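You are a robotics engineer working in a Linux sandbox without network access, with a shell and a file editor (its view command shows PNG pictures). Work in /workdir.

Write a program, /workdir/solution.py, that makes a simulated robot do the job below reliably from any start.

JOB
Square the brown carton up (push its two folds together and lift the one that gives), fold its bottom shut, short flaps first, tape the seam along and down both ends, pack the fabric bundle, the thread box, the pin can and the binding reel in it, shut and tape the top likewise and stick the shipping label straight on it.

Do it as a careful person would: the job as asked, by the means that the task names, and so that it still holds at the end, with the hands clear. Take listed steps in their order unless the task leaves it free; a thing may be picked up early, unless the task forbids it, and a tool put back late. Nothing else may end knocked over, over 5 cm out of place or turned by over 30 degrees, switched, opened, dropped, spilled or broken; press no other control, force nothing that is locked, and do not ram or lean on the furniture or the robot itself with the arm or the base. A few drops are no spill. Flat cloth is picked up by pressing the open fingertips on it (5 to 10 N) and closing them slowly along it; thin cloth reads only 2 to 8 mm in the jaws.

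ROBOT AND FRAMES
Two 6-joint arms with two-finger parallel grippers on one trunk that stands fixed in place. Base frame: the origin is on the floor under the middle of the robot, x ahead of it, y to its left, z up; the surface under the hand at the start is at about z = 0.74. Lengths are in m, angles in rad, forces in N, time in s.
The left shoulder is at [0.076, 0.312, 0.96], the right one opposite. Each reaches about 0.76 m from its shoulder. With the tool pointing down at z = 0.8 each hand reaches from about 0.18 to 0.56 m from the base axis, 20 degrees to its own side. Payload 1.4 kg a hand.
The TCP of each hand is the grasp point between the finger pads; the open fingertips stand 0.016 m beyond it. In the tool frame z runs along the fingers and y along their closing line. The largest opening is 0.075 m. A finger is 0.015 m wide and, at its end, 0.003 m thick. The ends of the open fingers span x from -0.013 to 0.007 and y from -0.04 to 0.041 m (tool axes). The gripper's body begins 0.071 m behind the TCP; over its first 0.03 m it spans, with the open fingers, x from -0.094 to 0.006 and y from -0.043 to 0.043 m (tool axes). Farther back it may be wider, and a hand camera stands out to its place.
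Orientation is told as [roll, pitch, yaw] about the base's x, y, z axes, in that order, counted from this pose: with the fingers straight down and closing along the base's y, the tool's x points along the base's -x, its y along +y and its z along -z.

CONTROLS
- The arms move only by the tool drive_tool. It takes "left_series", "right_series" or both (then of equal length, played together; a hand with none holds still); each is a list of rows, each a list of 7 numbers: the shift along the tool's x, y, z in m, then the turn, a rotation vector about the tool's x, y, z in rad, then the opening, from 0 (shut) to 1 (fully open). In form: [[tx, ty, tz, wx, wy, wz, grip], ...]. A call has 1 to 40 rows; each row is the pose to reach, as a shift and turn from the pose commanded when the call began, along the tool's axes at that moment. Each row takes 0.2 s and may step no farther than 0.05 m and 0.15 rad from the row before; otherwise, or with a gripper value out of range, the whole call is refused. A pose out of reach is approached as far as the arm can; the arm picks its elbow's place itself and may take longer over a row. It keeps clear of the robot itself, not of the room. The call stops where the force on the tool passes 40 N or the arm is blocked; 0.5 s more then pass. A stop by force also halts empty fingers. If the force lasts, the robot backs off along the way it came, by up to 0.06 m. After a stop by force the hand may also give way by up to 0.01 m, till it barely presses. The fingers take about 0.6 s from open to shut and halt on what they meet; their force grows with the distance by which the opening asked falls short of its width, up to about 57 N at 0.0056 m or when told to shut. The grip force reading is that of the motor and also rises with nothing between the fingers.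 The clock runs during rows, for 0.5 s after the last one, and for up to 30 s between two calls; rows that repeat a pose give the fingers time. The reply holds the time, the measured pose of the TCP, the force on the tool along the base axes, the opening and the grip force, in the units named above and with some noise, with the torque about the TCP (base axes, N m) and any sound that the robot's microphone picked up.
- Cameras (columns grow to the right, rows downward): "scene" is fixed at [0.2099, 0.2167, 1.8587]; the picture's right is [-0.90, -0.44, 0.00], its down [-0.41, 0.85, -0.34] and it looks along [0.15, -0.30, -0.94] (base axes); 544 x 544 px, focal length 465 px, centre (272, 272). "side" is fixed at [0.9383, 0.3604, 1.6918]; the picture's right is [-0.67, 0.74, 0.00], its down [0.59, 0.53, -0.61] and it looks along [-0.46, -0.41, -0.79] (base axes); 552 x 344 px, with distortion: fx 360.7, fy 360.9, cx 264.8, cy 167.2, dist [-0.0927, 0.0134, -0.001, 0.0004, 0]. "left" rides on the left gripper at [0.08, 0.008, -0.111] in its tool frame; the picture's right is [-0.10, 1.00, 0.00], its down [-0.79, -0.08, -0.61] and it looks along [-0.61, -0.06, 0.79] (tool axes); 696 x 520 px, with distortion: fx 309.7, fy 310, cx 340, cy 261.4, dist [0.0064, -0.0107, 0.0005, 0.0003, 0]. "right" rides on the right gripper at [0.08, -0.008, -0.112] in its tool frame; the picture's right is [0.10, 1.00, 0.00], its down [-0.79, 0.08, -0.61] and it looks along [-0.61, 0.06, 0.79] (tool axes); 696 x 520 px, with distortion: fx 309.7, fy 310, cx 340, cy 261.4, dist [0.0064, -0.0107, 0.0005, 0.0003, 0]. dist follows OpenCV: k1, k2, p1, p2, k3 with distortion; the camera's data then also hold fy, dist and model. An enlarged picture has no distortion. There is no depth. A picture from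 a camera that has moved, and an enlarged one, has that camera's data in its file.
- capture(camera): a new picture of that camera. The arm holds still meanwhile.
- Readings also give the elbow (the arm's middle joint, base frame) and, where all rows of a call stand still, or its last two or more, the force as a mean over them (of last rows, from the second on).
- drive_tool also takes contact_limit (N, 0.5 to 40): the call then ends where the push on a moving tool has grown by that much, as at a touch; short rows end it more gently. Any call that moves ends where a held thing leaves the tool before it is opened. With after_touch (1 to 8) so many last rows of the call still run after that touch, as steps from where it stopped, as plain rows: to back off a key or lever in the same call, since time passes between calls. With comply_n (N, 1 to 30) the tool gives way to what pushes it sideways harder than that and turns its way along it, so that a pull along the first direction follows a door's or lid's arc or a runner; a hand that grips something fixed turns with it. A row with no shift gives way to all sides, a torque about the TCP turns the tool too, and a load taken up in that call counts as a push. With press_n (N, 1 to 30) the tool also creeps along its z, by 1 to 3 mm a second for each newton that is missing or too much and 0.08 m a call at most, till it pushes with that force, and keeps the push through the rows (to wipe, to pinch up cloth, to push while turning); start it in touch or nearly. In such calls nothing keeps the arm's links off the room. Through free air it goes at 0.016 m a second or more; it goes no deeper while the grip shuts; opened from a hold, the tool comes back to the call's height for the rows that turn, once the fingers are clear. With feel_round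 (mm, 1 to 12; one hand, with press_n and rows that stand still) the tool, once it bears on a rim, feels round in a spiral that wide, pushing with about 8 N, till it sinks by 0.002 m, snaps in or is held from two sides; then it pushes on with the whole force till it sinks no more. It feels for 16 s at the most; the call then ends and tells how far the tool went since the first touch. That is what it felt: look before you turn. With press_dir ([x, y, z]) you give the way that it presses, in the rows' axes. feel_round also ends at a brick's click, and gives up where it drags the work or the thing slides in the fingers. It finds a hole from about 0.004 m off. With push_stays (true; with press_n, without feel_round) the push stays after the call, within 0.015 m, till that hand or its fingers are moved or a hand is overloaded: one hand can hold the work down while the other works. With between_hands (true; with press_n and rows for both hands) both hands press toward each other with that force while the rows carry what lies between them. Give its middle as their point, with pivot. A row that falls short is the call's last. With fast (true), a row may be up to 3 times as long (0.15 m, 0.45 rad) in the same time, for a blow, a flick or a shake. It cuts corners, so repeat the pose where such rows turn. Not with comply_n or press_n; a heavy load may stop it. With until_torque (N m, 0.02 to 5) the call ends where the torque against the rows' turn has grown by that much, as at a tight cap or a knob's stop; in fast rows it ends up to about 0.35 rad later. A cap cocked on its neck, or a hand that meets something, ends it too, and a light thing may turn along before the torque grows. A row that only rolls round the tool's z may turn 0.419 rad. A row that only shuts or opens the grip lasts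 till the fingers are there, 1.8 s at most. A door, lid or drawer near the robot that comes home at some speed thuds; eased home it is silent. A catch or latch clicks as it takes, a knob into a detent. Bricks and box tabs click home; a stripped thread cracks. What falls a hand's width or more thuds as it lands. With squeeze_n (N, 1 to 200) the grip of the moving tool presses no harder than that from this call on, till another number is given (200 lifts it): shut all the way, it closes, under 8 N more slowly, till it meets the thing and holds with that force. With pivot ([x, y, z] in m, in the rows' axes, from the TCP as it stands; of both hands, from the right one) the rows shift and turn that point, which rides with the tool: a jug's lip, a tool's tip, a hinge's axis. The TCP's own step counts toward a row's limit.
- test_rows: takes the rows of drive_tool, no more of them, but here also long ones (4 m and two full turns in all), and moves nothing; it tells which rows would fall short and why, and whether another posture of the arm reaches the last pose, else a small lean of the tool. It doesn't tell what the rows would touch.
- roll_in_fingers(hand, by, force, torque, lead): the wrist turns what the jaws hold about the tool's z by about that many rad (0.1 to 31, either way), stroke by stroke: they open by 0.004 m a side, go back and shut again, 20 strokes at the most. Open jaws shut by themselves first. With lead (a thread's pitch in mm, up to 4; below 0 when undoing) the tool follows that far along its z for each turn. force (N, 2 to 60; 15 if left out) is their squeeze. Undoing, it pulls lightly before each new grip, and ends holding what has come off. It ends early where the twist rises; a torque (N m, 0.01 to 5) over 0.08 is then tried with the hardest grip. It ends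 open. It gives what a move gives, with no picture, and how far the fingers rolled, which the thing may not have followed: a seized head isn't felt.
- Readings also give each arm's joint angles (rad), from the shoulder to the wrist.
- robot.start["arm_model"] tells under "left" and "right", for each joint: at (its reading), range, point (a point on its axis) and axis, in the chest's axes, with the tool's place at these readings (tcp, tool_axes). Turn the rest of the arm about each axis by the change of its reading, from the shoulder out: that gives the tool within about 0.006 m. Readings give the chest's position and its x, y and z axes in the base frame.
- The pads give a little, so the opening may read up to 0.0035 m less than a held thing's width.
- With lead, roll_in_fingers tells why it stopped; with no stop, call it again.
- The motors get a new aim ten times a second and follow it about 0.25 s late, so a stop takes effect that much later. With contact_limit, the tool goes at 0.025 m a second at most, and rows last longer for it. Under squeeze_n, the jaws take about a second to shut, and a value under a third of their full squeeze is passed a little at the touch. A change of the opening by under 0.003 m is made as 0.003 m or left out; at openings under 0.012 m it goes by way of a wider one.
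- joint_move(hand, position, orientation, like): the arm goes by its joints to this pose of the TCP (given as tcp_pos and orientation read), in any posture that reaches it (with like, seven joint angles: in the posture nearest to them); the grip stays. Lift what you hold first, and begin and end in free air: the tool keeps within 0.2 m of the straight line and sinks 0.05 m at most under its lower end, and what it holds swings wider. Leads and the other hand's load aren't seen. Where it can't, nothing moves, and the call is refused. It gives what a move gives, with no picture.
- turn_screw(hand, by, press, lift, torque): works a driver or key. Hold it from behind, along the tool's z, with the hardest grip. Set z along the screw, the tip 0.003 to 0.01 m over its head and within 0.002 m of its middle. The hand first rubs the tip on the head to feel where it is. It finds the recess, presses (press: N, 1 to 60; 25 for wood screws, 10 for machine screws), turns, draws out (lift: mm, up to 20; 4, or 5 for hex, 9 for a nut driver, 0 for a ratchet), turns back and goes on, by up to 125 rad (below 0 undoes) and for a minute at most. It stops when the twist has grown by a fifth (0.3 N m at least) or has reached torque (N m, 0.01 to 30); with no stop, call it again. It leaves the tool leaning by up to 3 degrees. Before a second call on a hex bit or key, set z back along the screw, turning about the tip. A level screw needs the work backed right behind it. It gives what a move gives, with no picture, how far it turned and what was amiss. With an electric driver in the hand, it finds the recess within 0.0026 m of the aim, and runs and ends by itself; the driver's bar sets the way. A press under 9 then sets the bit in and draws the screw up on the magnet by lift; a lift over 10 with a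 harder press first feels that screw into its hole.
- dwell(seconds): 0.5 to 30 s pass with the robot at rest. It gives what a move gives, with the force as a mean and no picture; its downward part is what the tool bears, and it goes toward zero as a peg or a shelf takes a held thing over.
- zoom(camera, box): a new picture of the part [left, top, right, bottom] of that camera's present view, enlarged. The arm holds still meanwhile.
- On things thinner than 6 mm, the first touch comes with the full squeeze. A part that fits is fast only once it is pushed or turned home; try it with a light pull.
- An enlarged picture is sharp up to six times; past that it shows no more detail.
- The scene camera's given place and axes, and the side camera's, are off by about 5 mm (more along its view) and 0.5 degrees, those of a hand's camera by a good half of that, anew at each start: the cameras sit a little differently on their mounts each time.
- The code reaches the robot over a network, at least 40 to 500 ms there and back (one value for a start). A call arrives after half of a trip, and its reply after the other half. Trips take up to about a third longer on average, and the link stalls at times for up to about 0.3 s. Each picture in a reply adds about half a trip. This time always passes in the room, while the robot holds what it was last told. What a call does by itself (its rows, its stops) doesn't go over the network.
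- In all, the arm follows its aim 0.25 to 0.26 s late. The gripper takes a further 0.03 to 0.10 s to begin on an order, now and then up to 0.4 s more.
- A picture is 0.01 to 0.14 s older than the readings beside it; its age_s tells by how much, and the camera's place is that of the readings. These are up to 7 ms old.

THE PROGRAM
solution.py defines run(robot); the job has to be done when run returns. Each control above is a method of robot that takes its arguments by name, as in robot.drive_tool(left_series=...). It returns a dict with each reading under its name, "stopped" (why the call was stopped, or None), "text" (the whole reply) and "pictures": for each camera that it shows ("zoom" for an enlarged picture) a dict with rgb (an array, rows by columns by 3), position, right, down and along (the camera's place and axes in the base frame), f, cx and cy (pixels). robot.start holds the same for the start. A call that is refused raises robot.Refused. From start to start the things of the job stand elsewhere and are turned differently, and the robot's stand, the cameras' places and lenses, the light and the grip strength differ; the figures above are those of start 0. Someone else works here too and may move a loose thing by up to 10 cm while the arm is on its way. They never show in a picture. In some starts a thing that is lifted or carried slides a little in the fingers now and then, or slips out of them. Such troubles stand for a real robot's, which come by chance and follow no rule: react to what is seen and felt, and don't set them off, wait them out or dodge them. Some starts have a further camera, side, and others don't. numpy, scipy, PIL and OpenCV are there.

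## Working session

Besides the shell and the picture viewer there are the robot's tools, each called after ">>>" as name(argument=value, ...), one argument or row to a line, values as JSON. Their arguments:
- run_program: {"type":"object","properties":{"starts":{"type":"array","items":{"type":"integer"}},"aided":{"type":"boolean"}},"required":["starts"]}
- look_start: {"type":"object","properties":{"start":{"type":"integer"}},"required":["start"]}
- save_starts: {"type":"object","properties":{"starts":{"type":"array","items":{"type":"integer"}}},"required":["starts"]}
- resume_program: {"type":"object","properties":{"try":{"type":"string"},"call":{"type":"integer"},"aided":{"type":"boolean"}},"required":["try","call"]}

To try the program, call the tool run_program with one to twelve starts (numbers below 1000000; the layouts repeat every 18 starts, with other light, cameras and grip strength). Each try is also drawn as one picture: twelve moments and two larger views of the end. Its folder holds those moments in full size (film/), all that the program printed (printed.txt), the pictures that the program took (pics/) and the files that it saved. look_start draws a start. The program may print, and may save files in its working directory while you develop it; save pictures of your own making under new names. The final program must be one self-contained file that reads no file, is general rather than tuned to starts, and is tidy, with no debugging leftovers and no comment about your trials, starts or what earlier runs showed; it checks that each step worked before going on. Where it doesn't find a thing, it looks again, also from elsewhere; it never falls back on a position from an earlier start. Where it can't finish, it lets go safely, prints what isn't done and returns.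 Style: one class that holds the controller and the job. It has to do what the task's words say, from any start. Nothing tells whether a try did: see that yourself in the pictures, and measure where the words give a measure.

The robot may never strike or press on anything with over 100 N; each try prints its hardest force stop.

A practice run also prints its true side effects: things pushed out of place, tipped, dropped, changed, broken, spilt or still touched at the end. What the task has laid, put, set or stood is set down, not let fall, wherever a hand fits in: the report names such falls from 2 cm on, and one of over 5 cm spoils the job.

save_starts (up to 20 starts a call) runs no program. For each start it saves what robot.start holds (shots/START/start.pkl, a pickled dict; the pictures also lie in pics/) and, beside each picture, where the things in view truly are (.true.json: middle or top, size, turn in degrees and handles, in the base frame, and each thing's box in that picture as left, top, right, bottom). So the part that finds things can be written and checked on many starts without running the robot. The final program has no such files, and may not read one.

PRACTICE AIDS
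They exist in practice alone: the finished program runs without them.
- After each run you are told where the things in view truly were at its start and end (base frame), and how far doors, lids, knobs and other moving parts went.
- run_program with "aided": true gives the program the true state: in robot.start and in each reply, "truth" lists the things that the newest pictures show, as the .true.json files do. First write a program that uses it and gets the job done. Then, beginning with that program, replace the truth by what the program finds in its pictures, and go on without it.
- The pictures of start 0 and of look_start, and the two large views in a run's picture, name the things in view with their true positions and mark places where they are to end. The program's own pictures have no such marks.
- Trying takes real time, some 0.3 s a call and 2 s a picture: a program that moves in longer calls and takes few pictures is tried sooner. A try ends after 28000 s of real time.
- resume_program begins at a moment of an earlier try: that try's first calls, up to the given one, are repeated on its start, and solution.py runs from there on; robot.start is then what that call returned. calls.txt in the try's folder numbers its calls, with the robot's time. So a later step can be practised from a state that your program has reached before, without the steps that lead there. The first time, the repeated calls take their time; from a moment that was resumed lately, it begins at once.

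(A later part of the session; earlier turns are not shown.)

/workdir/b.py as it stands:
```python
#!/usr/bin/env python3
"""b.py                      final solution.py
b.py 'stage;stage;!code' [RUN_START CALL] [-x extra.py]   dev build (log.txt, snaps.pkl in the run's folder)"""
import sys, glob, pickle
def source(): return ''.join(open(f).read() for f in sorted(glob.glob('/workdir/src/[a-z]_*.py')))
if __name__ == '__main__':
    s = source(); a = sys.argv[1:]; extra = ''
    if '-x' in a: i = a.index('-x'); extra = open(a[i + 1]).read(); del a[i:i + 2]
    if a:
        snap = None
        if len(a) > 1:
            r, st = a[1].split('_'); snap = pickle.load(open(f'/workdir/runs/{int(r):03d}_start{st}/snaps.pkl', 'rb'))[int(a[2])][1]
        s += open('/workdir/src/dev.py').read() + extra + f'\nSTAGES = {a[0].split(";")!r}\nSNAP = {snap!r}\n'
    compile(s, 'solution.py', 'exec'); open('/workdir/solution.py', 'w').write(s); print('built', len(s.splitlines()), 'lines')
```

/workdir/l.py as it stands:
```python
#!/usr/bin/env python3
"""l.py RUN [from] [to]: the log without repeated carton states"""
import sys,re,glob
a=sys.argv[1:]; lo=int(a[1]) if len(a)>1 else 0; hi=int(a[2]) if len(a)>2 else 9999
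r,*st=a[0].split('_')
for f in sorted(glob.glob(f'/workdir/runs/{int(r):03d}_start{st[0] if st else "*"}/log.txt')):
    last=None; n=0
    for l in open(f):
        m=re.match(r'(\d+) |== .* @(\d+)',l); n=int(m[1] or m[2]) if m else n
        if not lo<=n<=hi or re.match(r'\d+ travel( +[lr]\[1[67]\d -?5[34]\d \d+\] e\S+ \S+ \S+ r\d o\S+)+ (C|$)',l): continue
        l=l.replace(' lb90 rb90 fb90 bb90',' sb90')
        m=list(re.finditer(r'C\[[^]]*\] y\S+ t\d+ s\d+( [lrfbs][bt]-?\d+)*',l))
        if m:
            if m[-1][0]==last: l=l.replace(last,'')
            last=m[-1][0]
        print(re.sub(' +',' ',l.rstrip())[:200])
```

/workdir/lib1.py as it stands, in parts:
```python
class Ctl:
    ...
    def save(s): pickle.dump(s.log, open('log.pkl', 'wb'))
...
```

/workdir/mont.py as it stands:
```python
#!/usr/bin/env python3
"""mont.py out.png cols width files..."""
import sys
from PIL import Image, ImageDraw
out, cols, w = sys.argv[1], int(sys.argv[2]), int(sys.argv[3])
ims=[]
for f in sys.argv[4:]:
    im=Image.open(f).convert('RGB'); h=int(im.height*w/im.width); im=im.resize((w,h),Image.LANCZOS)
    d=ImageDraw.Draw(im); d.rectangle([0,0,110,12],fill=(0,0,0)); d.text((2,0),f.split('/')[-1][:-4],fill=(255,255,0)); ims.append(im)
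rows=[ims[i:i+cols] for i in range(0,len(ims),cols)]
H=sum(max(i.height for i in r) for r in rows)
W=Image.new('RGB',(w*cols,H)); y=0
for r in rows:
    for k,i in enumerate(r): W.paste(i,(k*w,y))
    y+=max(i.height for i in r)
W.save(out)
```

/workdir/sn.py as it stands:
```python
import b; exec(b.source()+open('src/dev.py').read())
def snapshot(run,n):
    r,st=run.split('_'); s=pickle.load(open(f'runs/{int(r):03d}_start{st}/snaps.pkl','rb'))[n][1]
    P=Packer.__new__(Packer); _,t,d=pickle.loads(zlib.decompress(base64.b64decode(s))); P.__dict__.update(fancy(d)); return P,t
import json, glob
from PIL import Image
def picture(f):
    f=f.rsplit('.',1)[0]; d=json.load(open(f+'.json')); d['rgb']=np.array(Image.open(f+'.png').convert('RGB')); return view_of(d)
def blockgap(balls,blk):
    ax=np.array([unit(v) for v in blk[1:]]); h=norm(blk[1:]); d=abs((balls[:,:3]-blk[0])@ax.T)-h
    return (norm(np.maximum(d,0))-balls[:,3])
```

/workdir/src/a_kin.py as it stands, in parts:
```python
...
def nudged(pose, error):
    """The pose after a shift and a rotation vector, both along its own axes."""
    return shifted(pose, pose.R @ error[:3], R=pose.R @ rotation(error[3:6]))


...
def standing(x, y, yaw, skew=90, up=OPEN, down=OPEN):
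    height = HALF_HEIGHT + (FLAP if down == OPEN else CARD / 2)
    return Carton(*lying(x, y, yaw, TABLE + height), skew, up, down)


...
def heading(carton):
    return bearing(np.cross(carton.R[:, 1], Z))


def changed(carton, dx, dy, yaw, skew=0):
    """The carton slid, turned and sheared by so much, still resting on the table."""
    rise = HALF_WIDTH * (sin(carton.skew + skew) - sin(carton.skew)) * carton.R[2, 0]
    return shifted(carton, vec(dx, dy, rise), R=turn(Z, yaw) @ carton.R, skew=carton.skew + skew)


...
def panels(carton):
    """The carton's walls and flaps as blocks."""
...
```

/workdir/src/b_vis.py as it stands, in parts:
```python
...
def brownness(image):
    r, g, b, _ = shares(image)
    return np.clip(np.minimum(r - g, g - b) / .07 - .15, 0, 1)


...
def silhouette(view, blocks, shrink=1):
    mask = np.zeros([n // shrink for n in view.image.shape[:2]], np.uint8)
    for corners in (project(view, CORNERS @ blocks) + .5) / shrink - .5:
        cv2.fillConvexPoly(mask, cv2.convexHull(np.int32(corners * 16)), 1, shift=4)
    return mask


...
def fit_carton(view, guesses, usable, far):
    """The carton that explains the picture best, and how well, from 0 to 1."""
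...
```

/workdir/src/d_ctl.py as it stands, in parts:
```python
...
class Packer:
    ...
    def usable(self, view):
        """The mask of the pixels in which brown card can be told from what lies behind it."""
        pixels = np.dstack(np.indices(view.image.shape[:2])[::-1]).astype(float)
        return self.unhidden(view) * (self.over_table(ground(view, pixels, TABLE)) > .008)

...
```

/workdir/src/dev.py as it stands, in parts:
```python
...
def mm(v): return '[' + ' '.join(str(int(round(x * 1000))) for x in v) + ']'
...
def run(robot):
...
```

>>> run_program(
  starts=[0,3,4,5,6,8],
  aided=true,
)

```text
start 0: the program ran to its end; ended at 954 s after 368 calls; force stops 0; side effects: none; picture: runs/080_start0/film.png
truly, at the start (base frame, m): brown carton middle [0.461, 0.054, 0.742], turned -98.0 degrees; fabric bundle middle [0.379, 0.241, 0.756], turned -48.0 degrees; brown carton inside top [0.424, 0.059, 0.821], turned -98.0 degrees; thread box middle [0.493, 0.341, 0.755], turned -98.0 degrees; pin can middle [0.317, -0.277, 0.753], turned -61.0 degrees; binding reel middle [0.306, -0.437, 0.757], turned 66.0 degrees; shipping label middle [0.575, 0.243, 0.815], turned -98.0 degrees; brown carton back bottom flap middle [0.358, -0.09, 0.751], turned to 0.0 degrees (shut 90.0, open 0.0); brown carton back wall middle [0.441, -0.1, 0.751], turned to 178.0 degrees (shut 90.0, open 0.0); brown carton front bottom flap middle [0.378, 0.065, 0.742], turned to 0.0 degrees (shut 90.0, open 0.0); brown carton left bottom flap middle [0.385, 0.088, 0.748], turned to 0.0 degrees (shut 90.0, open 0.0); brown carton back top flap middle [0.523, -0.111, 0.751], turned to 0.0 degrees (shut 90.0, open 0.0); brown carton left wall middle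 [0.464, 0.078, 0.748], turned to 2.0 degrees (shut 90.0, open 0.0); brown carton front top flap middle [0.544, 0.043, 0.742], turned to 0.0 degrees (shut 90.0, open 0.0); brown carton left top flap middle [0.543, 0.067, 0.748], turned to 0.0 degrees (shut 90.0, open 0.0); red tape gun middle [0.54, -0.334, 0.769], turned 2.0 degrees
truly, at the end (base frame, m): brown carton middle [0.53, -0.014, 0.785], turned -66.0 degrees; fabric bundle middle [0.475, 0.0, 0.763], turned 111.0 degrees; brown carton inside top [0.457, -0.046, 0.748], turned -66.0 degrees; thread box middle [0.415, -0.019, 0.762], turned 112.0 degrees; pin can middle [0.516, -0.087, 0.76], turned -40.0 degrees; binding reel middle [0.46, -0.098, 0.764], turned 145.0 degrees; shipping label middle [0.415, -0.054, 0.831], turned -157.0 degrees; red tape gun middle [0.428, -0.465, 0.769], turned -80.0 degrees
truly, parts that move: brown carton back bottom flap turns from 90 (shut) to 0 (open) degrees: 0 at the start, -7.1 to 90.3 on the way, 90 at the end; brown carton back wall turns from 90 (shut) to 0 (open) degrees: 178 at the start, 45 to 178 on the way, 90.3 at the end; brown carton front bottom flap turns from 90 (shut) to 0 (open) degrees: 0 at the start, -1.3 to 90.3 on the way, 90 at the end; brown carton left bottom flap turns from 90 (shut) to 0 (open) degrees: 0 at the start, 0 to 145.4 on the way, 89.7 at the end; brown carton back top flap turns from 90 (shut) to 0 (open) degrees: 0 at the start, -7.8 to 90.3 on the way, 90.1 at the end; brown carton left wall turns from 90 (shut) to 0 (open) degrees: 2 at the start, 2 to 135 on the way, 89.7 at the end; brown carton front top flap turns from 90 (shut) to 0 (open) degrees: 0 at the start, -13.9 to 90.3 on the way, 90.1 at the end; brown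 carton left top flap turns from 90 (shut) to 0 (open) degrees: 0 at the start, -1.5 to 123.6 on the way, 89.8 at the end

start 3: the program ran to its end; ended at 497 s after 203 calls; force stops 0; side effects: none; picture: runs/080_start3/film.png
truly, at the start (base frame, m): brown carton middle [0.545, -0.106, 0.742], turned -126.0 degrees; fabric bundle middle [0.432, 0.191, 0.756], turned -159.0 degrees; brown carton inside top [0.514, -0.084, 0.821], turned -126.0 degrees; thread box middle [0.42, 0.054, 0.755], turned -120.0 degrees; pin can middle [0.344, -0.315, 0.753], turned -68.0 degrees; binding reel middle [0.292, -0.455, 0.757], turned 132.0 degrees; shipping label middle [0.659, 0.099, 0.815], turned -133.0 degrees; brown carton back bottom flap middle [0.386, -0.183, 0.751], turned to 0.0 degrees (shut 90.0, open 0.0); brown carton back wall middle [0.453, -0.232, 0.751], turned to 178.0 degrees (shut 90.0, open 0.0); brown carton front bottom flap middle [0.477, -0.057, 0.742], turned to 0.0 degrees (shut 90.0, open 0.0); brown carton left bottom flap middle [0.494, -0.04, 0.748], turned to 0.0 degrees (shut 90.0, open 0.0); brown carton back top flap middle [0.52, -0.281, 0.751], turned to 0.0 degrees (shut 90.0, open 0.0); brown carton left wall middle [0.558, -0.087, 0.748], turned to 2.0 degrees (shut 90.0, open 0.0); brown carton front top flap middle [0.612, -0.155, 0.742], turned to 0.0 degrees (shut 90.0, open 0.0); brown carton left top flap middle [0.623, -0.133, 0.748], turned to 0.0 degrees (shut 90.0, open 0.0)
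truly, at the end (base frame, m): brown carton middle [0.476, -0.009, 0.745], turned -105.0 degrees; fabric bundle middle [0.569, 0.238, 0.756], turned -89.0 degrees; brown carton inside top [0.439, -0.002, 0.825], turned -105.0 degrees; thread box middle [0.49, 0.336, 0.755], turned -119.0 degrees; pin can middle [0.307, -0.341, 0.753], turned -68.0 degrees; binding reel middle [0.292, -0.455, 0.757], turned 132.0 degrees; shipping label middle [0.66, 0.1, 0.815], turned -133.0 degrees; red tape gun middle [0.405, -0.518, 0.769], turned -90.0 degrees
truly, parts that move: brown carton back bottom flap turns from 90 (shut) to 0 (open) degrees: 0 at the start, 0 to 0 on the way, 0 at the end; brown carton back wall turns from 90 (shut) to 0 (open) degrees: 178 at the start, 178 to 178 on the way, 178 at the end; brown carton front bottom flap turns from 90 (shut) to 0 (open) degrees: 0 at the start, -0.1 to 0 on the way, -0.1 at the end; brown carton left bottom flap turns from 90 (shut) to 0 (open) degrees: 0 at the start, 0 to 0.4 on the way, 0.4 at the end; brown carton back top flap turns from 90 (shut) to 0 (open) degrees: 0 at the start, 0 to 0 on the way, 0 at the end; brown carton left wall turns from 90 (shut) to 0 (open) degrees: 2 at the start, 2 to 2 on the way, 2 at the end; brown carton front top flap turns from 90 (shut) to 0 (open) degrees: 0 at the start, 0 to 0 on the way, 0 at the end; brown carton left top flap turns from 90 (shut) to 0 (open) degrees: 0 at the start, -0.4 to 0 on the way, -0.4 at the end
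open_carton 127 the carton does not slide into place
open_carton 151 the carton does not slide into place
open_carton 175 the carton does not slide into place
open_carton 199 the carton does not slide into place
Stopped, as the carton does not slide into place. Still to do: square the carton up, fold its bottom shut, tape its bottom, pack it, shut its top, tape its top, stick the label on.

start 4: the program ran to its end; ended at 1002 s after 381 calls; force stops 0; side effects: none; picture: runs/080_start4/film.png
truly, at the start (base frame, m): brown carton middle [0.449, 0.078, 0.742], turned -89.0 degrees; fabric bundle middle [0.431, 0.345, 0.756], turned -139.0 degrees; brown carton inside top [0.411, 0.078, 0.821], turned -89.0 degrees; thread box middle [0.568, 0.265, 0.755], turned -95.0 degrees; pin can middle [0.378, -0.235, 0.753], turned -85.0 degrees; binding reel middle [0.378, -0.338, 0.757], turned -12.0 degrees; shipping label middle [0.672, 0.247, 0.815], turned -115.0 degrees; brown carton left bottom flap middle [0.369, 0.101, 0.748], turned to 0.0 degrees (shut 90.0, open 0.0); brown carton back bottom flap middle [0.368, -0.079, 0.751], turned to 0.0 degrees (shut 90.0, open 0.0); brown carton left wall middle [0.449, 0.102, 0.748], turned to 2.0 degrees (shut 90.0, open 0.0); brown carton front bottom flap middle [0.366, 0.077, 0.742], turned to 0.0 degrees (shut 90.0, open 0.0); brown carton left top flap middle [0.528, 0.103, 0.748], turned to 0.0 degrees (shut 90.0, open 0.0); brown carton back wall middle [0.451, -0.077, 0.751], turned to 178.0 degrees (shut 90.0, open 0.0); brown carton front top flap middle [0.532, 0.08, 0.742], turned to 0.0 degrees (shut 90.0, open 0.0); brown carton back top flap middle [0.534, -0.076, 0.751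], turned to 0.0 degrees (shut 90.0, open 0.0); label feeder middle [0.696, 0.236, 0.777], turned -115.0 degrees
truly, at the end (base frame, m): brown carton middle [0.536, 0.013, 0.785], turned -66.0 degrees; fabric bundle middle [0.485, 0.028, 0.763], turned 111.0 degrees; thread box middle [0.427, 0.003, 0.762], turned 116.0 degrees; pin can middle [0.525, -0.059, 0.76], turned 119.0 degrees; binding reel middle [0.465, -0.07, 0.764], turned 100.0 degrees; shipping label middle [0.425, -0.033, 0.831], turned -155.0 degrees; red tape gun middle [0.449, -0.447, 0.769], turned -120.0 degrees
truly, parts that move: brown carton left bottom flap turns from 90 (shut) to 0 (open) degrees: 0 at the start, 0 to 146 on the way, 89.7 at the end; brown carton back bottom flap turns from 90 (shut) to 0 (open) degrees: 0 at the start, -7.5 to 90.3 on the way, 90 at the end; brown carton left wall turns from 90 (shut) to 0 (open) degrees: 2 at the start, 2 to 135 on the way, 89.6 at the end; brown carton front bottom flap turns from 90 (shut) to 0 (open) degrees: 0 at the start, -4.4 to 90.3 on the way, 90 at the end; brown carton left top flap turns from 90 (shut) to 0 (open) degrees: 0 at the start, -1.3 to 123.6 on the way, 89.9 at the end; brown carton back wall turns from 90 (shut) to 0 (open) degrees: 178 at the start, 45 to 178 on the way, 90.4 at the end; brown carton front top flap turns from 90 (shut) to 0 (open) degrees: 0 at the start, -13.6 to 90.3 on the way, 90.2 at the end; brown carton back top flap turns from 90 (shut) to 0 (open) degrees: 0 at the start, -5.9 to 90.3 on the way, 90.2 at the end
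pack 214 the fabric bundle has moved

start 5: the program ran to its end; ended at 293 s after 148 calls; force stops 0; side effects: none; picture: runs/080_start5/film.png
truly, at the start (base frame, m): brown carton middle [0.499, 0.164, 0.742], turned -90.0 degrees; fabric bundle middle [0.415, 0.359, 0.756], turned 75.0 degrees; brown carton inside top [0.462, 0.164, 0.821], turned -90.0 degrees; thread box middle [0.518, 0.42, 0.755], turned -93.0 degrees; pin can middle [0.438, -0.167, 0.753], turned -144.0 degrees; binding reel middle [0.44, -0.312, 0.757], turned 58.0 degrees; shipping label middle [0.635, 0.4, 0.815], turned -76.0 degrees
truly, at the end (base frame, m): brown carton middle [0.342, 0.022, 0.858], turned -92.0 degrees; fabric bundle middle [0.415, 0.359, 0.756], turned 75.0 degrees; brown carton inside top [0.419, 0.019, 0.899], turned -92.0 degrees; thread box middle [0.518, 0.42, 0.755], turned -93.0 degrees; pin can middle [0.468, -0.6, 0.753], turned -24.0 degrees; binding reel middle [0.44, -0.312, 0.757], turned 58.0 degrees; shipping label middle [0.635, 0.4, 0.815], turned -76.0 degrees
truly, parts that move: brown carton left bottom flap turns from 90 (shut) to 0 (open) degrees: 0 at the start, 0 to 0.1 on the way, 0.1 at the end; brown carton front bottom flap turns from 90 (shut) to 0 (open) degrees: 0 at the start, 0 to 0 on the way, 0 at the end; brown carton left wall turns from 90 (shut) to 0 (open) degrees: 2 at the start, 2 to 103.2 on the way, 46.8 at the end; brown carton left top flap turns from 90 (shut) to 0 (open) degrees: 0 at the start, -1.4 to 0.1 on the way, -1.3 at the end; brown carton front top flap turns from 90 (shut) to 0 (open) degrees: 0 at the start, 0 to 2.6 on the way, 1.4 at the end; brown carton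 back bottom flap turns from 90 (shut) to 0 (open) degrees: 0 at the start, -8.3 to 0.3 on the way, 0.1 at the end; brown carton back wall turns from 90 (shut) to 0 (open) degrees: 178 at the start, 76.8 to 178 on the way, 133.2 at the end; brown carton right bottom flap turns from 90 (shut) to 0 (open) degrees: -0 at the start, -0 to 1.9 on the way, 1.5 at the end
square 116 the jaws have missed a flap
square 125 the jaws have missed a flap
square 134 the jaws have missed a flap
square 143 the jaws have missed a flap
Stopped, as the jaws have missed a flap. Still to do: square the carton up, fold its bottom shut, tape its bottom, pack it, shut its top, tape its top, stick the label on.

start 6: the program ran to its end; ended at 790 s after 299 calls; force stops 0; side effects: none; picture: runs/080_start6/film.png
truly, at the start (base frame, m): brown carton middle [0.505, 0.148, 0.742], turned -85.0 degrees; fabric bundle middle [0.358, 0.318, 0.756], turned -87.0 degrees; brown carton inside top [0.467, 0.145, 0.821], turned -85.0 degrees; thread box middle [0.486, 0.345, 0.755], turned -91.0 degrees; pin can middle [0.461, -0.346, 0.753], turned -111.0 degrees; binding reel middle [0.399, -0.196, 0.757], turned -11.0 degrees; shipping label middle [0.576, 0.357, 0.815], turned -85.0 degrees; brown carton back bottom flap middle [0.434, -0.014, 0.751], turned to 0.0 degrees (shut 90.0, open 0.0); brown carton right bottom flap middle [0.44, -0.037, 0.744], turned to -0.0 degrees (shut 90.0, open 0.0); brown carton left bottom flap middle [0.423, 0.166, 0.748], turned to 0.0 degrees (shut 90.0, open 0.0); brown carton front bottom flap middle [0.421, 0.142, 0.742], turned to 0.0 degrees (shut 90.0, open 0.0); brown carton back wall middle [0.517, -0.007, 0.751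], turned to 178.0 degrees (shut 90.0, open 0.0); brown carton left wall middle [0.503, 0.172, 0.748], turned to 2.0 degrees (shut 90.0, open 0.0); brown carton left top flap middle [0.582, 0.178, 0.748], turned to 0.0 degrees (shut 90.0, open 0.0); brown carton back top flap middle [0.6, 0.0, 0.751], turned to 0.0 degrees (shut 90.0, open 0.0); label feeder middle [0.602, 0.359, 0.777], turned -85.0 degrees
truly, at the end (base frame, m): brown carton middle [0.539, -0.016, 0.785], turned -88.0 degrees; fabric bundle middle [0.499, 0.018, 0.764], turned 91.0 degrees; brown carton inside top [0.459, -0.019, 0.748], turned -88.0 degrees; thread box middle [0.44, 0.013, 0.762], turned 94.0 degrees; pin can middle [0.505, -0.077, 0.76], turned 106.0 degrees; binding reel middle [0.446, -0.439, 0.757], turned -10.0 degrees; shipping label middle [0.576, 0.357, 0.815], turned -85.0 degrees
truly, parts that move: brown carton back bottom flap turns from 90 (shut) to 0 (open) degrees: 0 at the start, -7.4 to 90.3 on the way, 90.2 at the end; brown carton right bottom flap turns from 90 (shut) to 0 (open) degrees: -0 at the start, -0 to 143.7 on the way, 89.9 at the end; brown carton left bottom flap turns from 90 (shut) to 0 (open) degrees: 0 at the start, 0 to 145.7 on the way, 89.9 at the end; brown carton front bottom flap turns from 90 (shut) to 0 (open) degrees: 0 at the start, -5.4 to 90.3 on the way, 90.2 at the end; brown carton back wall turns from 90 (shut) to 0 (open) degrees: 178 at the start, 45 to 178 on the way, 92.5 at the end; brown carton left wall turns from 90 (shut) to 0 (open) degrees: 2 at the start, 2 to 135 on the way, 87.5 at the end; brown carton left top flap turns from 90 (shut) to 0 (open) degrees: 0 at the start, -2.3 to 0.1 on the way, -0.6 at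 the end; brown carton back top flap turns from 90 (shut) to 0 (open) degrees: 0 at the start, -0.1 to 4.6 on the way, 0.7 at the end
pack 275 the binding reel has moved
pack 282 the binding reel has moved
pack 289 the binding reel has moved
pack 296 the binding reel has moved
Stopped, as the binding reel has moved. Still to do: pack it, shut its top, tape its top, stick the label on.

start 8: the program ran to its end; ended at 1131 s after 409 calls; force stops 0; side effects: none; picture: runs/080_start8/film.png
truly, at the start (base frame, m): brown carton middle [0.551, 0.139, 0.742], turned -111.0 degrees; fabric bundle middle [0.411, 0.406, 0.756], turned 69.0 degrees; brown carton inside top [0.516, 0.153, 0.821], turned -111.0 degrees; thread box middle [0.508, 0.41, 0.755], turned -86.0 degrees; pin can middle [0.408, -0.163, 0.753], turned 148.0 degrees; binding reel middle [0.403, -0.258, 0.757], turned -123.0 degrees; shipping label middle [0.597, 0.444, 0.815], turned -77.0 degrees; brown carton right bottom flap middle [0.412, 0.001, 0.744], turned to -0.0 degrees (shut 90.0, open 0.0); brown carton back bottom flap middle [0.417, 0.024, 0.751], turned to 0.0 degrees (shut 90.0, open 0.0); brown carton right wall middle [0.486, -0.028, 0.744], turned to 2.0 degrees (shut 90.0, open 0.0); brown carton back wall middle [0.495, -0.006, 0.751], turned to 178.0 degrees (shut 90.0, open 0.0); brown carton left bottom flap middle [0.486, 0.19, 0.748], turned to 0.0 degrees (shut 90.0, open 0.0); brown carton front bottom flap middle [0.474, 0.17, 0.742], turned to 0.0 degrees (shut 90.0, open 0.0); brown carton back top flap middle [0.573, -0.036, 0.751], turned to 0.0 degrees (shut 90.0, open 0.0); brown carton left wall middle [0.56, 0.161, 0.748], turned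 to 2.0 degrees (shut 90.0, open 0.0); label feeder middle [0.622, 0.45, 0.777], turned -77.0 degrees
truly, at the end (base frame, m): brown carton middle [0.538, 0.012, 0.785], turned -65.0 degrees; fabric bundle middle [0.483, 0.029, 0.763], turned -68.0 degrees; brown carton inside top [0.466, -0.022, 0.748], turned -65.0 degrees; thread box middle [0.426, 0.007, 0.762], turned -64.0 degrees; pin can middle [0.527, -0.061, 0.76], turned 173.0 degrees; binding reel middle [0.469, -0.067, 0.764], turned -12.0 degrees; shipping label middle [0.427, -0.033, 0.831], turned -155.0 degrees; red tape gun middle [0.464, -0.452, 0.769], turned -100.0 degrees
truly, parts that move: brown carton right bottom flap turns from 90 (shut) to 0 (open) degrees: -0 at the start, -0 to 144 on the way, 89.8 at the end; brown carton back bottom flap turns from 90 (shut) to 0 (open) degrees: 0 at the start, -7.5 to 90.3 on the way, 90 at the end; brown carton right wall turns from 90 (shut) to 0 (open) degrees: 2 at the start, 2 to 135 on the way, 89.7 at the end; brown carton back wall turns from 90 (shut) to 0 (open) degrees: 178 at the start, 45 to 178 on the way, 90.3 at the end; brown carton left bottom flap turns from 90 (shut) to 0 (open) degrees: 0 at the start, 0 to 146.9 on the way, 89.7 at the end; brown carton front bottom flap turns from 90 (shut) to 0 (open) degrees: 0 at the start, -4.1 to 90.3 on the way, 90 at the end; brown carton back top flap turns from 90 (shut) to 0 (open) degrees: 0 at the start, -5.9 to 90.3 on the way, 90.2 at the end; brown carton left wall turns from 90 (shut) to 0 (open) degrees: 2 at the start, 2 to 135 on the way, 89.7 at the end
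make_room 80 a thing has slipped out of the jaws
tape 337 a thing has slipped out of the jaws
```

```bash
cd /workdir; ./l.py 80_3 100 128 | cut -c1-170; grep ZONE runs/080_start3/log.txt | tail -1; echo; ./l.py 80_5 100 118 | cut -c1-170; grep ZONE runs/080_start5/log.txt | tail -1; echo;  ./l.py 80_6 270 283 | cut -c1-150
```

```text
100 pick r[447 -528 753] e[-1 2 -1] r0 o58.9 C[499 -169 746] y-36 t0 s2
101 grip r[448 -528 751] e[0 2 -2] r0 o21.7
102 pick r[449 -528 800] e[1 2 -4] r0 o21.7
103 travel r[376 -463 800] e[-4 1 -2] r1 o21.7
104 put r[379 -466 753] e[-1 -2 1] r1 o21.7
105 put r[379 -465 752] e[-1 -1 1] r1 o21.7
106 grip r[379 -466 753] e[-1 -2 1] r1 o59.7
107 put r[380 -466 801] e[0 -2 0] r0 o59.7
== open_carton @108
109 SEEN C[493 -168 746] y-36.2 s2.0 up(0, 0, 0, 0) fit 0.86 true 0s
110 travel l[564 -69 785] e[1 2 2] r0 o0.0 r[421 -266 782] e[-1 -1 -1] r0 o0.0
111 drag l[424 94 746] e[-6 4 -6] r2 o0.0 r[433 -175 755] e[3 -25 3] r6 o0.0 C[467 -96 746] y-14 t0 s2
112 drag l[427 94 779] e[-3 4 -4] r1 o0.0 r[430 -151 783] e[0 -1 1] r0 o0.0 C[464 -92 746] y-15 t0 s2
114 SEEN C[459 -92 746] y-15.3 s2.0 up(0, 0, 0, 0) fit 0.80 true 0s
115 travel l[490 24 782] e[-1 1 0] r0 o0.0 r[427 -209 780] e[-1 -1 -2] r0 o0.0
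116 drag l[428 89 750] e[-2 -1 -2] r1 o0.0 r[431 -178 753] e[1 -28 1] r6 o0.0 C[462 -90 747] y-15 t2 s2
117 drag l[429 91 780] e[-1 1 -2] r0 o0.0 r[430 -151 781] e[0 -1 -1] r0 o0.0 C[460 -88 746] y-16 t0 s2
119 SEEN C[455 -88 746] y-15.9 s2.0 up(0, 0, 0, 0) fit 0.80 true 0s
120 travel l[486 29 781] e[-2 1 -1] r0 o0.0 r[420 -207 781] e[-3 -4 -2] r1 o0.0
121 drag l[429 87 752] e[-1 -3 0] r1 o0.0 r[426 -192 752] e[-4 -42 0] r10 o0.0 C[460 -89 747] y-15 t2 s2
122 drag l[427 93 780] e[-3 3 -2] r0 o0.0 r[433 -150 784] e[3 0 1] r0 o0.0 C[460 -88 747] y-16 t2 s2
124 SEEN C[455 -86 746] y-16.0 s2.0 up(0, 0, 0, 0) fit 0.83 true 0s
125 travel l[487 30 783] e[-1 1 0] r0 o0.0 r[417 -204 780] e[-4 -2 -3] r1 o0.0
126 drag l[429 87 752] e[-1 -3 0] r1 o0.0 r[420 -198 752] e[-10 -48 -1] r11 o0.0
127 drag l[428 93 781] e[-2 3 -2] r1 o0.0 r[432 -149 783] e[2 1 1] r0 o0.0 C[460 -87 746] y-16 t0 s2
FAILED RuntimeError('the carton does not slide into place')
128 let_go l[426 95 780] e[-1 2 -1] r1 o15.1 r[435 -148 785] e[3 2 2] r0 o15.1
  ZONE flat [430 -30] bench [455 -60] edge [0.323 0.25 ]

100 open_carton l[481 -47 942] e[-3 -9 2] r2 o38.0 r[483 -173 741] e[0 3 1] r1 o0.0 C[473 -116 843] y-1 t103 s103
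101 open_carton l[484 171 843] e[-1 0 1] r0 o37.9 r[483 -171 741] e[-1 5 1] r1 o0.0 C[478 -6 798] y-2 t32 s32
102 open_carton l[484 196 882] e[-2 0 -1] r0 o37.9 r[483 -199 777] e[-1 2 -3] r0 o0.0 C[478 26 788] y-2 t0 s34
104 SEEN C[487 31 789] y-1.0 s35.8 up(0, 0, 0, 0) fit 0.81 true 0s
== erect @104
105 travel r[354 -9 849] e[-1 -2 -3] r1 o52.4
106 stand_up r[405 27 832] e[-1 0 0] r0 o52.4
107 grip r[407 27 832] e[1 0 1] r1 o2.8 C[474 32 788] y-4 t13 s16 bb-8 ft3
108 stand_up r[468 -25 951] e[1 0 9] r1 o2.6 C[403 -31 864] y-1 t91 s42 ft3
109 grip r[467 -26 950] e[0 0 8] r1 o37.6 C[396 -36 860] y-1 t87 s42 ft3
110 stand_up r[465 -61 993] e[0 0 -4] r0 o37.6 C[395 -36 860] y-1 t87 s42 ft3
113 SEEN C[329 -46 862] y39.0 s5.7 up(0, 0, 0, 0) fit 0.69 true 0s
113 SEEN C[329 -46 862] y39.0 s5.7 up(0, 0, 0, 0) fit 0.69 true 1s
== square @113
114 travel l[256 46 994] e[-1 3 -5] r0 o43.9 r[386 -115 998] e[4 2 -1] r1 o43.6
115 square l[255 47 927] e[-2 3 -1] r1 o43.9 r[382 -116 928] e[0 0 -1] r0 o43.6
116 grip l[255 46 926] e[-2 2 -2] r1 o0.0 r[381 -118 926] e[-1 -1 -3] r0 o2.6 C[396 -35 860] y-2 t87 s45 ft3
FAILED RuntimeError('the jaws have missed a flap')
117 let_go l[254 47 925] e[-1 1 -1] r0 o15.0 r[381 -118 925] e[0 0 -1] r0 o17.6
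118 let_go r[374 -109 966] e[4 -3 -18] r0 o17.6 C[396 -35 860] y-2 t87 s45 right hand out of reach, approached as far as the arm can: row 3 (row 3: the arm would meet the
  ZONE flat [480 10] bench [455 -20] edge [ 0.377 -0.09 ]

270 pack r[463 -86 944] e[0 0 -2] r0 o60.5 C[459 -22 785] y2 t90 s88 sb90 ft-4
272 SEEN C[461 -25 785] y3.3 s90.0 up(0, 0, 0, 0) fit 0.78 true 0s
== pack('binding reel') @272
273 SEEN binding reel [444 -439] y0 true [446 -439 757] y-10.0 t0
274 travel r[442 -441 810] e[-2 0 2] r0 o75.1
275 like 0.33 [-12 6 0]
FAILED RuntimeError('the binding reel has moved')
276 let_go r[438 -441 807] e[-5 0 -3] r1 o75.1
277 let_go r[441 -431 868] e[-1 -2 -1] r0 o75.1
279 SEEN C[461 -25 785] y3.3 s90.0 up(0, 0, 0, 0) fit 0.78 true 0s
== pack('binding reel') @279
280 SEEN binding reel [444 -439] y0 true [446 -439 757] y-10.0 t0
281 travel r[442 -441 810] e[-2 0 2] r0 o75.1
282 like 0.32 [-12 6 0]
FAILED RuntimeError('the binding reel has moved')
283 let_go r[439 -440 809] e[-3 1 -1] r1 o75.1
```

```bash
cd /workdir && export OMP_NUM_THREADS=1 && cat > pic.py <<'E'
import sys,glob,re
def pic(run,call):
    r,st=run.split('_'); d=f'runs/{int(r):03d}_start{st}'
    L=[l.split() for l in open(d+'/calls.txt')]
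    cams=[int(l[0]) for l in L if l[0].isdigit() and l[-1] in('zoom','capture')]
    F=sorted((f for f in glob.glob(d+'/pics/*.png') if not f.split('/')[-1].startswith('000_')),key=lambda f:int(f.split('/')[-1].split('_')[0]))
    assert len(F)==len(cams),(len(F),len(cams))
    return F[cams.index(max(c for c in cams if c<=call))]
if __name__=='__main__': print(*[pic(*(a.split('@')[0],int(a.split('@')[1]))) for a in sys.argv[1:]])
E
sed -n 112,114p runs/080_start5/calls.txt; f=$(python3 pic.py 80_3@109 80_3@119 80_5@112 80_6@275); echo $f; python3 mont.py v/m.png 2 520 $f
```

```text
112 217.1 s zoom
113 217.6 s zoom
114 221.8 s drive_tool
runs/080_start3/pics/133_zoom.png runs/080_start3/pics/146_zoom.png runs/080_start5/pics/138_zoom.png runs/080_start6/pics/323_right.png
```

View /workdir/v/m.png

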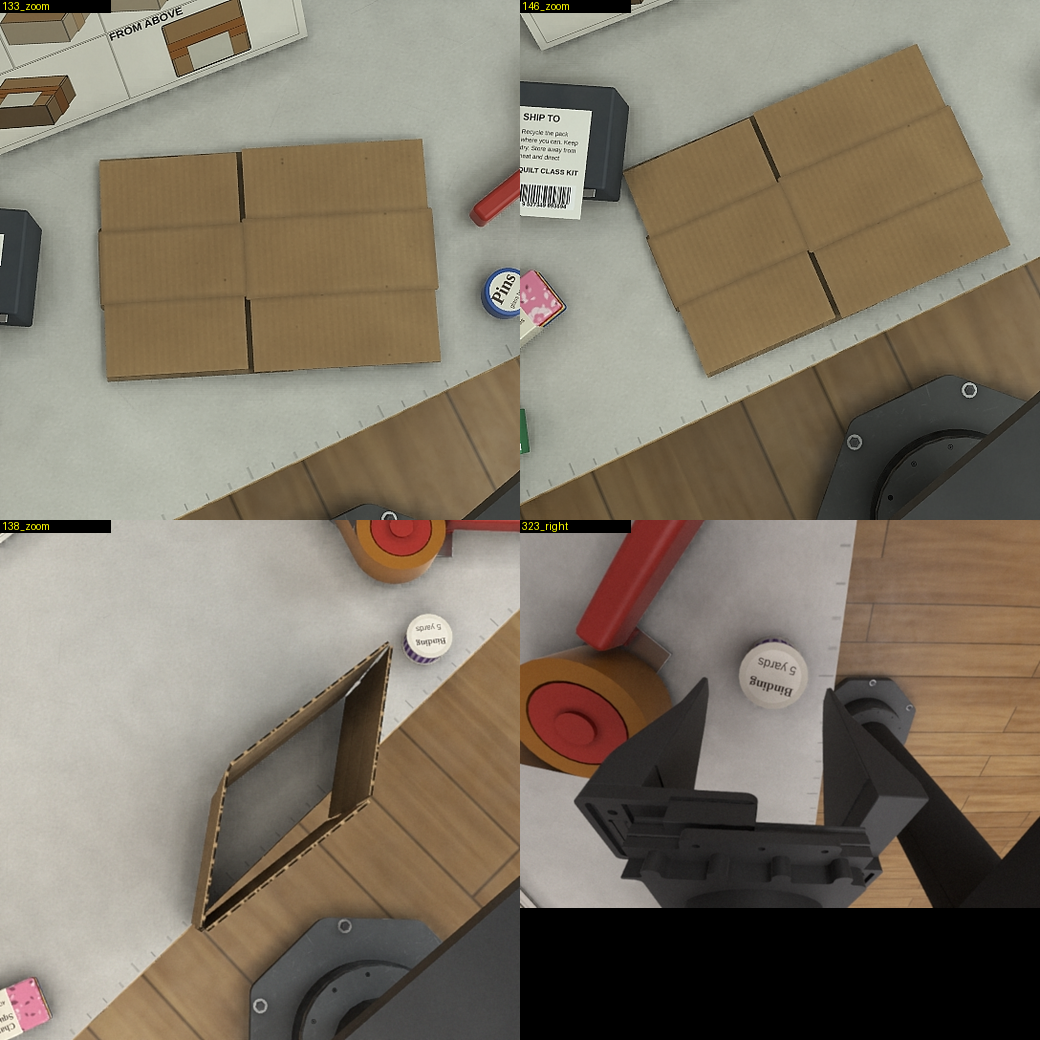

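```bash
cd /workdir && sed -n '1,84p;174,295p' src/b_vis.py
```

```text
# ---------------------------------------------------------------- pictures

# A picture, balanced so that the table is white, with its camera's pose (right, down, along) and lens.
View = namedtuple('View', 'p R focal centre bend image')
# A picture redrawn as seen from straight above: rows run along x and columns along y, 1 mm apart.
Plan = namedtuple('Plan', 'corner image')
WORKTOP = vec(.5, 0, 0), vec(.35, .75)  # the middle and the half size of what is looked at

CORNERS = np.array([(1, *signs) for signs in itertools.product((-1, 1), repeat=3)])
EDGE_MARKS = [(np.insert(vec(1, *signs), axis, t), np.eye(4)[axis]) for axis, count in ((1, 18), (2, 8))
              for signs in itertools.product((-1, 1), repeat=2) for t in np.linspace(-.9, .9, count)]
OPEN_TIPS = np.array([(.007, -.039, .001), (.007, .039, .001)])
EDGE_POINTS, EDGE_RUNS = np.array(EDGE_MARKS).swapaxes(0, 1)


def table_colour(rgb):
    pixels = rgb[::4, ::4].reshape(-1, 3).astype(float)
    grey = pixels[np.ptp(pixels, axis=1) < .22 * pixels.max(1)]
    if len(grey) < 50:
        return np.full(3, 180.)
    return np.median(grey[grey.sum(1) >= .7 * np.percentile(grey.sum(1), 90)], axis=0)


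def view_of(picture):
    rgb = np.asarray(picture['rgb'])
    axes = Rotation.from_matrix(np.column_stack([picture[k] for k in ('right', 'down', 'along')])).as_matrix()
    return View(vec(*picture['position']), axes, vec(picture['f'], picture.get('fy', picture['f'])),
                vec(picture['cx'], picture['cy']) - .5, tuple(picture.get('dist', (0, 0)))[:2],
                (rgb / table_colour(rgb)).astype(np.float32))


def project(view, points):
    local = (points - view.p) @ view.R
    flat = np.clip(local[..., :2] / np.maximum(local[..., 2:], 1e-3), -1.5, 1.5)
    square = (flat ** 2).sum(-1, keepdims=True)
    return flat * (1 + view.bend[0] * square + view.bend[1] * square ** 2) * view.focal + view.centre


def ground(view, pixels, z):
    """Where the rays through these pixels meet the level z."""
    flat = (pixels - view.centre) / view.focal
    rays = np.concatenate([flat, np.ones_like(flat[..., :1])], -1) @ view.R.T
    return view.p + rays * (z - view.p[2]) / np.minimum(rays[..., 2:], -1e-3)


def sample(image, pixels, order=1, outside=0):
    return map_coordinates(image, [pixels[..., 1], pixels[..., 0]], order=order, cval=outside)


def plan_of(view, middle, half, z):
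    corner = middle[:2] - half
    x, y = np.meshgrid(*[c + np.arange(round(h * 2000)) / 1000 for c, h in zip(corner, half)], indexing='ij')
    pixels = project(view, np.stack([x, y, np.full_like(x, z)], -1)).astype(np.float32)
    return Plan(corner, cv2.remap(view.image, pixels, None, cv2.INTER_LINEAR))


def shares(image):
    """The shares of red, green and blue in each pixel, and its brightness."""
    smooth = cv2.GaussianBlur(image, (0, 0), .8)
    total = smooth.sum(2) + .05
    return (*np.moveaxis(smooth, 2, 0) / total, total / 3)


def brownness(image):
    r, g, b, _ = shares(image)
    return np.clip(np.minimum(r - g, g - b) / .07 - .15, 0, 1)


def bare(image):
    r, g, b, light = shares(image)
    return (np.ptp([r, g, b], axis=0) < .05) & (light > .62)


def disc(diameter):
    return cv2.getStructuringElement(cv2.MORPH_ELLIPSE, (diameter, diameter))


def clear(image):
    """Where a plan's image shows bare table, with no print or edge."""
    light = cv2.GaussianBlur(image.mean(2), (0, 0), 1)
    return bare(image) & (cv2.morphologyEx(light, cv2.MORPH_BLACKHAT, disc(9)) < .1)

def silhouette(view, blocks, shrink=1):
    mask = np.zeros([n // shrink for n in view.image.shape[:2]], np.uint8)
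    for corners in (project(view, CORNERS @ blocks) + .5) / shrink - .5:
        cv2.fillConvexPoly(mask, cv2.convexHull(np.int32(corners * 16)), 1, shift=4)
    return mask


def edge_points(blocks):
    return (EDGE_POINTS @ blocks).reshape(-1, 3)


def match_outline(view, blocks, inside, shade, usable, reach):
    """Which edge points lie on the blocks' outline, the edge found beside each, and its normal.

    `inside` is high on the thing; `shade` also falls at its edge and tells where exactly.
    """
    points, mask = edge_points(blocks), silhouette(view, blocks)
    pixels = project(view, points)
    run = project(view, points + (EDGE_RUNS @ blocks).reshape(-1, 3) * .01) - pixels
    normals = run[:, ::-1] * vec(1, -1) / (norm(run)[:, None] + 1e-9)
    ahead, behind = (sample(mask, pixels + normals * d, 0, 1) for d in (1.5, -1.5))
    which = np.flatnonzero(ahead != behind)
    normals = (normals * np.where(ahead, -1, 1)[:, None])[which, None]
    steps = np.arange(-reach, reach + .1, .25 if reach < 4 else 1)
    line = pixels[which, None] + steps[None, :, None] * normals
    fall = sample(inside, line - normals * 2) - sample(inside, line + normals * 2)
    fall *= sample(usable, line + normals * 4, 0) * (fall > .35)
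    if reach < 4:
        fall = (fall > 0) * (sample(shade, line - normals * .7) - sample(shade, line + normals * .7))
    found = fall.max(1, initial=0) > .03
    best = (fall * (1 - .4 * abs(steps) / reach)).argmax(1)
    return which[found], line[np.arange(len(best)), best][found], normals[found, 0]


def misses(view, points, match):
    which, edges, normals = match
    return ((project(view, points[which]) - edges) * normals).sum(1)


def fit_outline(view, shape, spread, inside, shade, usable, reaches):
    """The parameters for which the blocks `shape(parameters)` have the outline seen, and their match."""
    x = np.zeros(len(spread))
    for reach in reaches:
        match = match_outline(view, shape(x), inside, shade, usable, reach)
        x = least_squares(lambda x: np.r_[misses(view, edge_points(shape(x)), match), x / spread * reach / 5],
                          x, loss='soft_l1', f_scale=max(reach / 8, .5), x_scale=spread, max_nfev=12).x
    return x, match


def fit_label(view, guess, droop=ZERO):
    """The label's pose in the plane of the guess, against a darker ground, or None."""
    def placed(x):
        return on(guess, lying(*x, 0))

    def shape(x):
        return blocks_on(placed(x), label_blocks(droop))

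    blue = cv2.GaussianBlur(view.image[..., 2], (0, 0), .7)
    size = round(.007 * view.focal[0] / norm(view.p - guess.p)) | 1
    paper = np.clip(cv2.morphologyEx(blue, cv2.MORPH_CLOSE, disc(size)) * 2.5 - 1.5, 0, 1)
    x, match = fit_outline(view, shape, vec(.02, .02, 15), paper, blue, np.ones_like(blue),
                           (size * 2, size * 2, size, 3, 2))
    good = abs(misses(view, edge_points(shape(x)), match)) < max(1.5, size / 4)
    return placed(x) if good.sum() > 45 else None


def best_shift(view, blocks, evidence, far):
    """The level shift, up to `far`, that lays the blocks on the most evidence, and how much that is."""
    middle = blocks[:, 0].mean(0)
    mask = silhouette(view, blocks, 2)
    left, top, width, height = cv2.boundingRect(mask)
    if width == 0:
        return ZERO, -np.inf
    pad = int(far * view.focal[0] / norm(view.p - middle) / 2) + 1
    window = np.pad(evidence, pad)[top:top + height + 2 * pad, left:left + width + 2 * pad]
    scores = cv2.matchTemplate(window, mask[top:top + height, left:left + width].astype(np.float32), cv2.TM_CCORR)
    _, score, _, place = cv2.minMaxLoc(scores)
    return ground(view, project(view, middle) + (vec(*place) - pad) * 2, middle[2]) - middle, score


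def card_edges(view):
    return brownness(view.image), -cv2.GaussianBlur(view.image[..., 2], (0, 0), .7)


def fit_carton(view, guesses, usable, far):
    """The carton that explains the picture best, and how well, from 0 to 1."""
    brown, shade = card_edges(view)
    evidence = cv2.resize(((2 * brown - .8) * usable).astype(np.float32), None, fx=.5, fy=.5,
                          interpolation=cv2.INTER_AREA)
    evidence = cv2.GaussianBlur(evidence, (0, 0), 1)
    tried = [(*best_shift(view, panels(guess), evidence, far), guess) for guess in guesses]
    fits = []
    for shift, _, guess in sorted(tried, key=lambda t: -t[1])[:3]:
        start = shifted(guess, shift)
        shears = guess.skew > 3 and guess.up == guess.down == OPEN
        x, _ = fit_outline(view, lambda x: panels(changed(start, *x)), vec(.02, .02, 10, 10)[:3 + shears],
                           brown, shade, usable, (12, 8, 5, 3))
        carton = changed(start, *x)
        mask = cv2.morphologyEx(silhouette(view, panels(carton)), cv2.MORPH_CLOSE, disc(9))
        near = cv2.morphologyEx(mask, cv2.MORPH_GRADIENT, disc(41)) * usable
        fits.append((carton, (brown * mask * near).sum() / ((np.maximum(brown, mask) * near).sum() + 100)))
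    return max(fits, key=lambda fit: fit[1])


def taped_share(view, carton):
    """How much of the upper seam shows tape, which is less blue than card, on both of its sides."""
    points = np.array([[place(rim(carton), vec(x, y, CARD)) for x in (-.06, -.005, .005, .06)]
                       for y in np.linspace(-.088, .088, 20)])
    blue = sample(shares(view.image)[2], project(view, points))
    return (blue[:, 1:3].max(1) < .85 * np.median(blue[:, ::3])).mean()


def table_edge(plan):
    """The line x = a + b * y along which the table ends toward the robot, as (a, b)."""
    mask = cv2.morphologyEx(bare(plan.image).astype(np.uint8), cv2.MORPH_OPEN, disc(15))[:, ::10]
    x = plan.corner[0] + mask.argmax(0)[mask.any(0)] / 1000
    y = plan.corner[1] + np.flatnonzero(mask.any(0)) / 100
    lines = itertools.product(np.arange(.2, .45, .003), np.arange(-.4, .4, .01))
    return max(lines, key=lambda line: np.maximum(.006 - abs(line[0] + line[1] * y - x), 0).sum())


def fingertips(views, expected):
```

```bash
cd /workdir && export OMP_NUM_THREADS=1 && sed -n '86,132p' src/b_vis.py; python3 - <<'E'
from sn import *
from pic import pic
P,t=snapshot('80_5',113)
for call in (112,113):
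    v=nudged(picture(pic('80_5',call)),P.scene_error); u=P.usable(v)
    for far,turns in ((.08,(-12,-6,0,6,12)),(.04,(-12,-6,0,6,12)),(.02,(0,))):
        G=[changed(standing(.42,-.02,0,s),0,0,y) for s in (25,35,45,55) for y in turns]
        c,f=fit_carton(v,G,u,far); print(call,far,mm(c.p),round(heading(c),1),round(c.skew,1),round(f,2))
v=nudged(picture(pic('80_5',112)),P.scene_error); u=P.usable(v)
b=brownness(v.image); m=silhouette(v,panels(standing(.404,-.031,-1,42)))
Image.fromarray((np.dstack([b,m*.6,u*.4])*255).astype(np.uint8)).resize((500,500)).save('v/m.png')
E
```

```text
def patches(plan, mask, bridge=3):
    """The pose, with x along the longer side, and the size of the rectangle round each patch."""
    mask = cv2.morphologyEx(mask.astype(np.uint8), cv2.MORPH_OPEN, np.ones((2, 2)))
    count, labels, stats, _ = cv2.connectedComponentsWithStats(cv2.dilate(mask, disc(bridge)))
    for i in range(1, count):
        if stats[i, cv2.CC_STAT_AREA] > 300:
            points = np.argwhere((labels == i) & (mask > 0)).astype(np.float32) - .5
            middle, size, angle = cv2.minAreaRect(points)
            pose = lying(*(plan.corner + vec(*middle) / 1000), angle + 90 * (size[1] > size[0]))
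            yield pose, vec(max(size), min(size)) / 1000


def patch_like(plan, mask, size, bridge=3, slack=.022):
    """The pose of the patch that has about this size, or None."""
    misfits = [(abs(found - size[:2] - .003).max(), pose) for pose, found in patches(plan, mask, bridge)]
    misfit, pose = min(misfits, key=lambda pair: pair[0], default=(1, None))
    return pose if misfit < slack else None


def bright_disc(plan, radius):
    """The pose of a printed disc that is brighter than what lies all round it, or None."""
    light = cv2.GaussianBlur(plan.image[..., 1], (0, 0), 1)
    score = np.zeros_like(light)
    for angle in range(0, 360, 10):
        inner, outer = (np.roll(light, (-round(r * cos(angle)), -round(r * sin(angle))), (0, 1))
                        for r in (radius * 1000 - 2.5, radius * 1000 + 2.5))
        score += np.clip((inner - outer) / .06, -1, 1) / 36
    score *= cv2.erode(light, disc(25)) < .85 * cv2.dilate(light, disc(25))
    score *= cv2.blur(plan.image.min(2), (31, 31)) > .75
    score = cv2.GaussianBlur(score, (0, 0), 1)
    best = np.unravel_index(score.argmax(), score.shape)
    return lying(*(plan.corner + vec(*best) / 1000), 0) if score[best] > .7 else None


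def detect_item(name, view, middle, half, floor=TABLE):
    size = ITEMS[name]
    if name == 'binding reel':
        return bright_disc(plan_of(view, middle, half, floor + size[2]), size[0] / 2)
    plan = plan_of(view, middle, half, floor + size[2] * (1 if name == 'fabric bundle' else .55))
    r, g, b, light = shares(plan.image)
    if name == 'fabric bundle':
        return patch_like(plan, (b - g > .025) & (r - g > .08) & (r > b) & (light > .55), size, 51)
    if name == 'thread box':
        return patch_like(plan, g - np.maximum(r, b) > .025, size, 45)
    return patch_like(plan, b - np.maximum(r, g) > .06, size, 15, .014)


112 0.08 [401 -27 862] -0.4 39.4 0.54
112 0.04 [401 -27 862] -0.4 39.4 0.54
112 0.02 [401 -27 862] -0.4 39.4 0.54
113 0.08 [400 -25 862] -0.8 40.5 0.54
113 0.04 [400 -25 862] -0.8 40.5 0.54
113 0.02 [401 -26 862] -0.9 40.4 0.54
```

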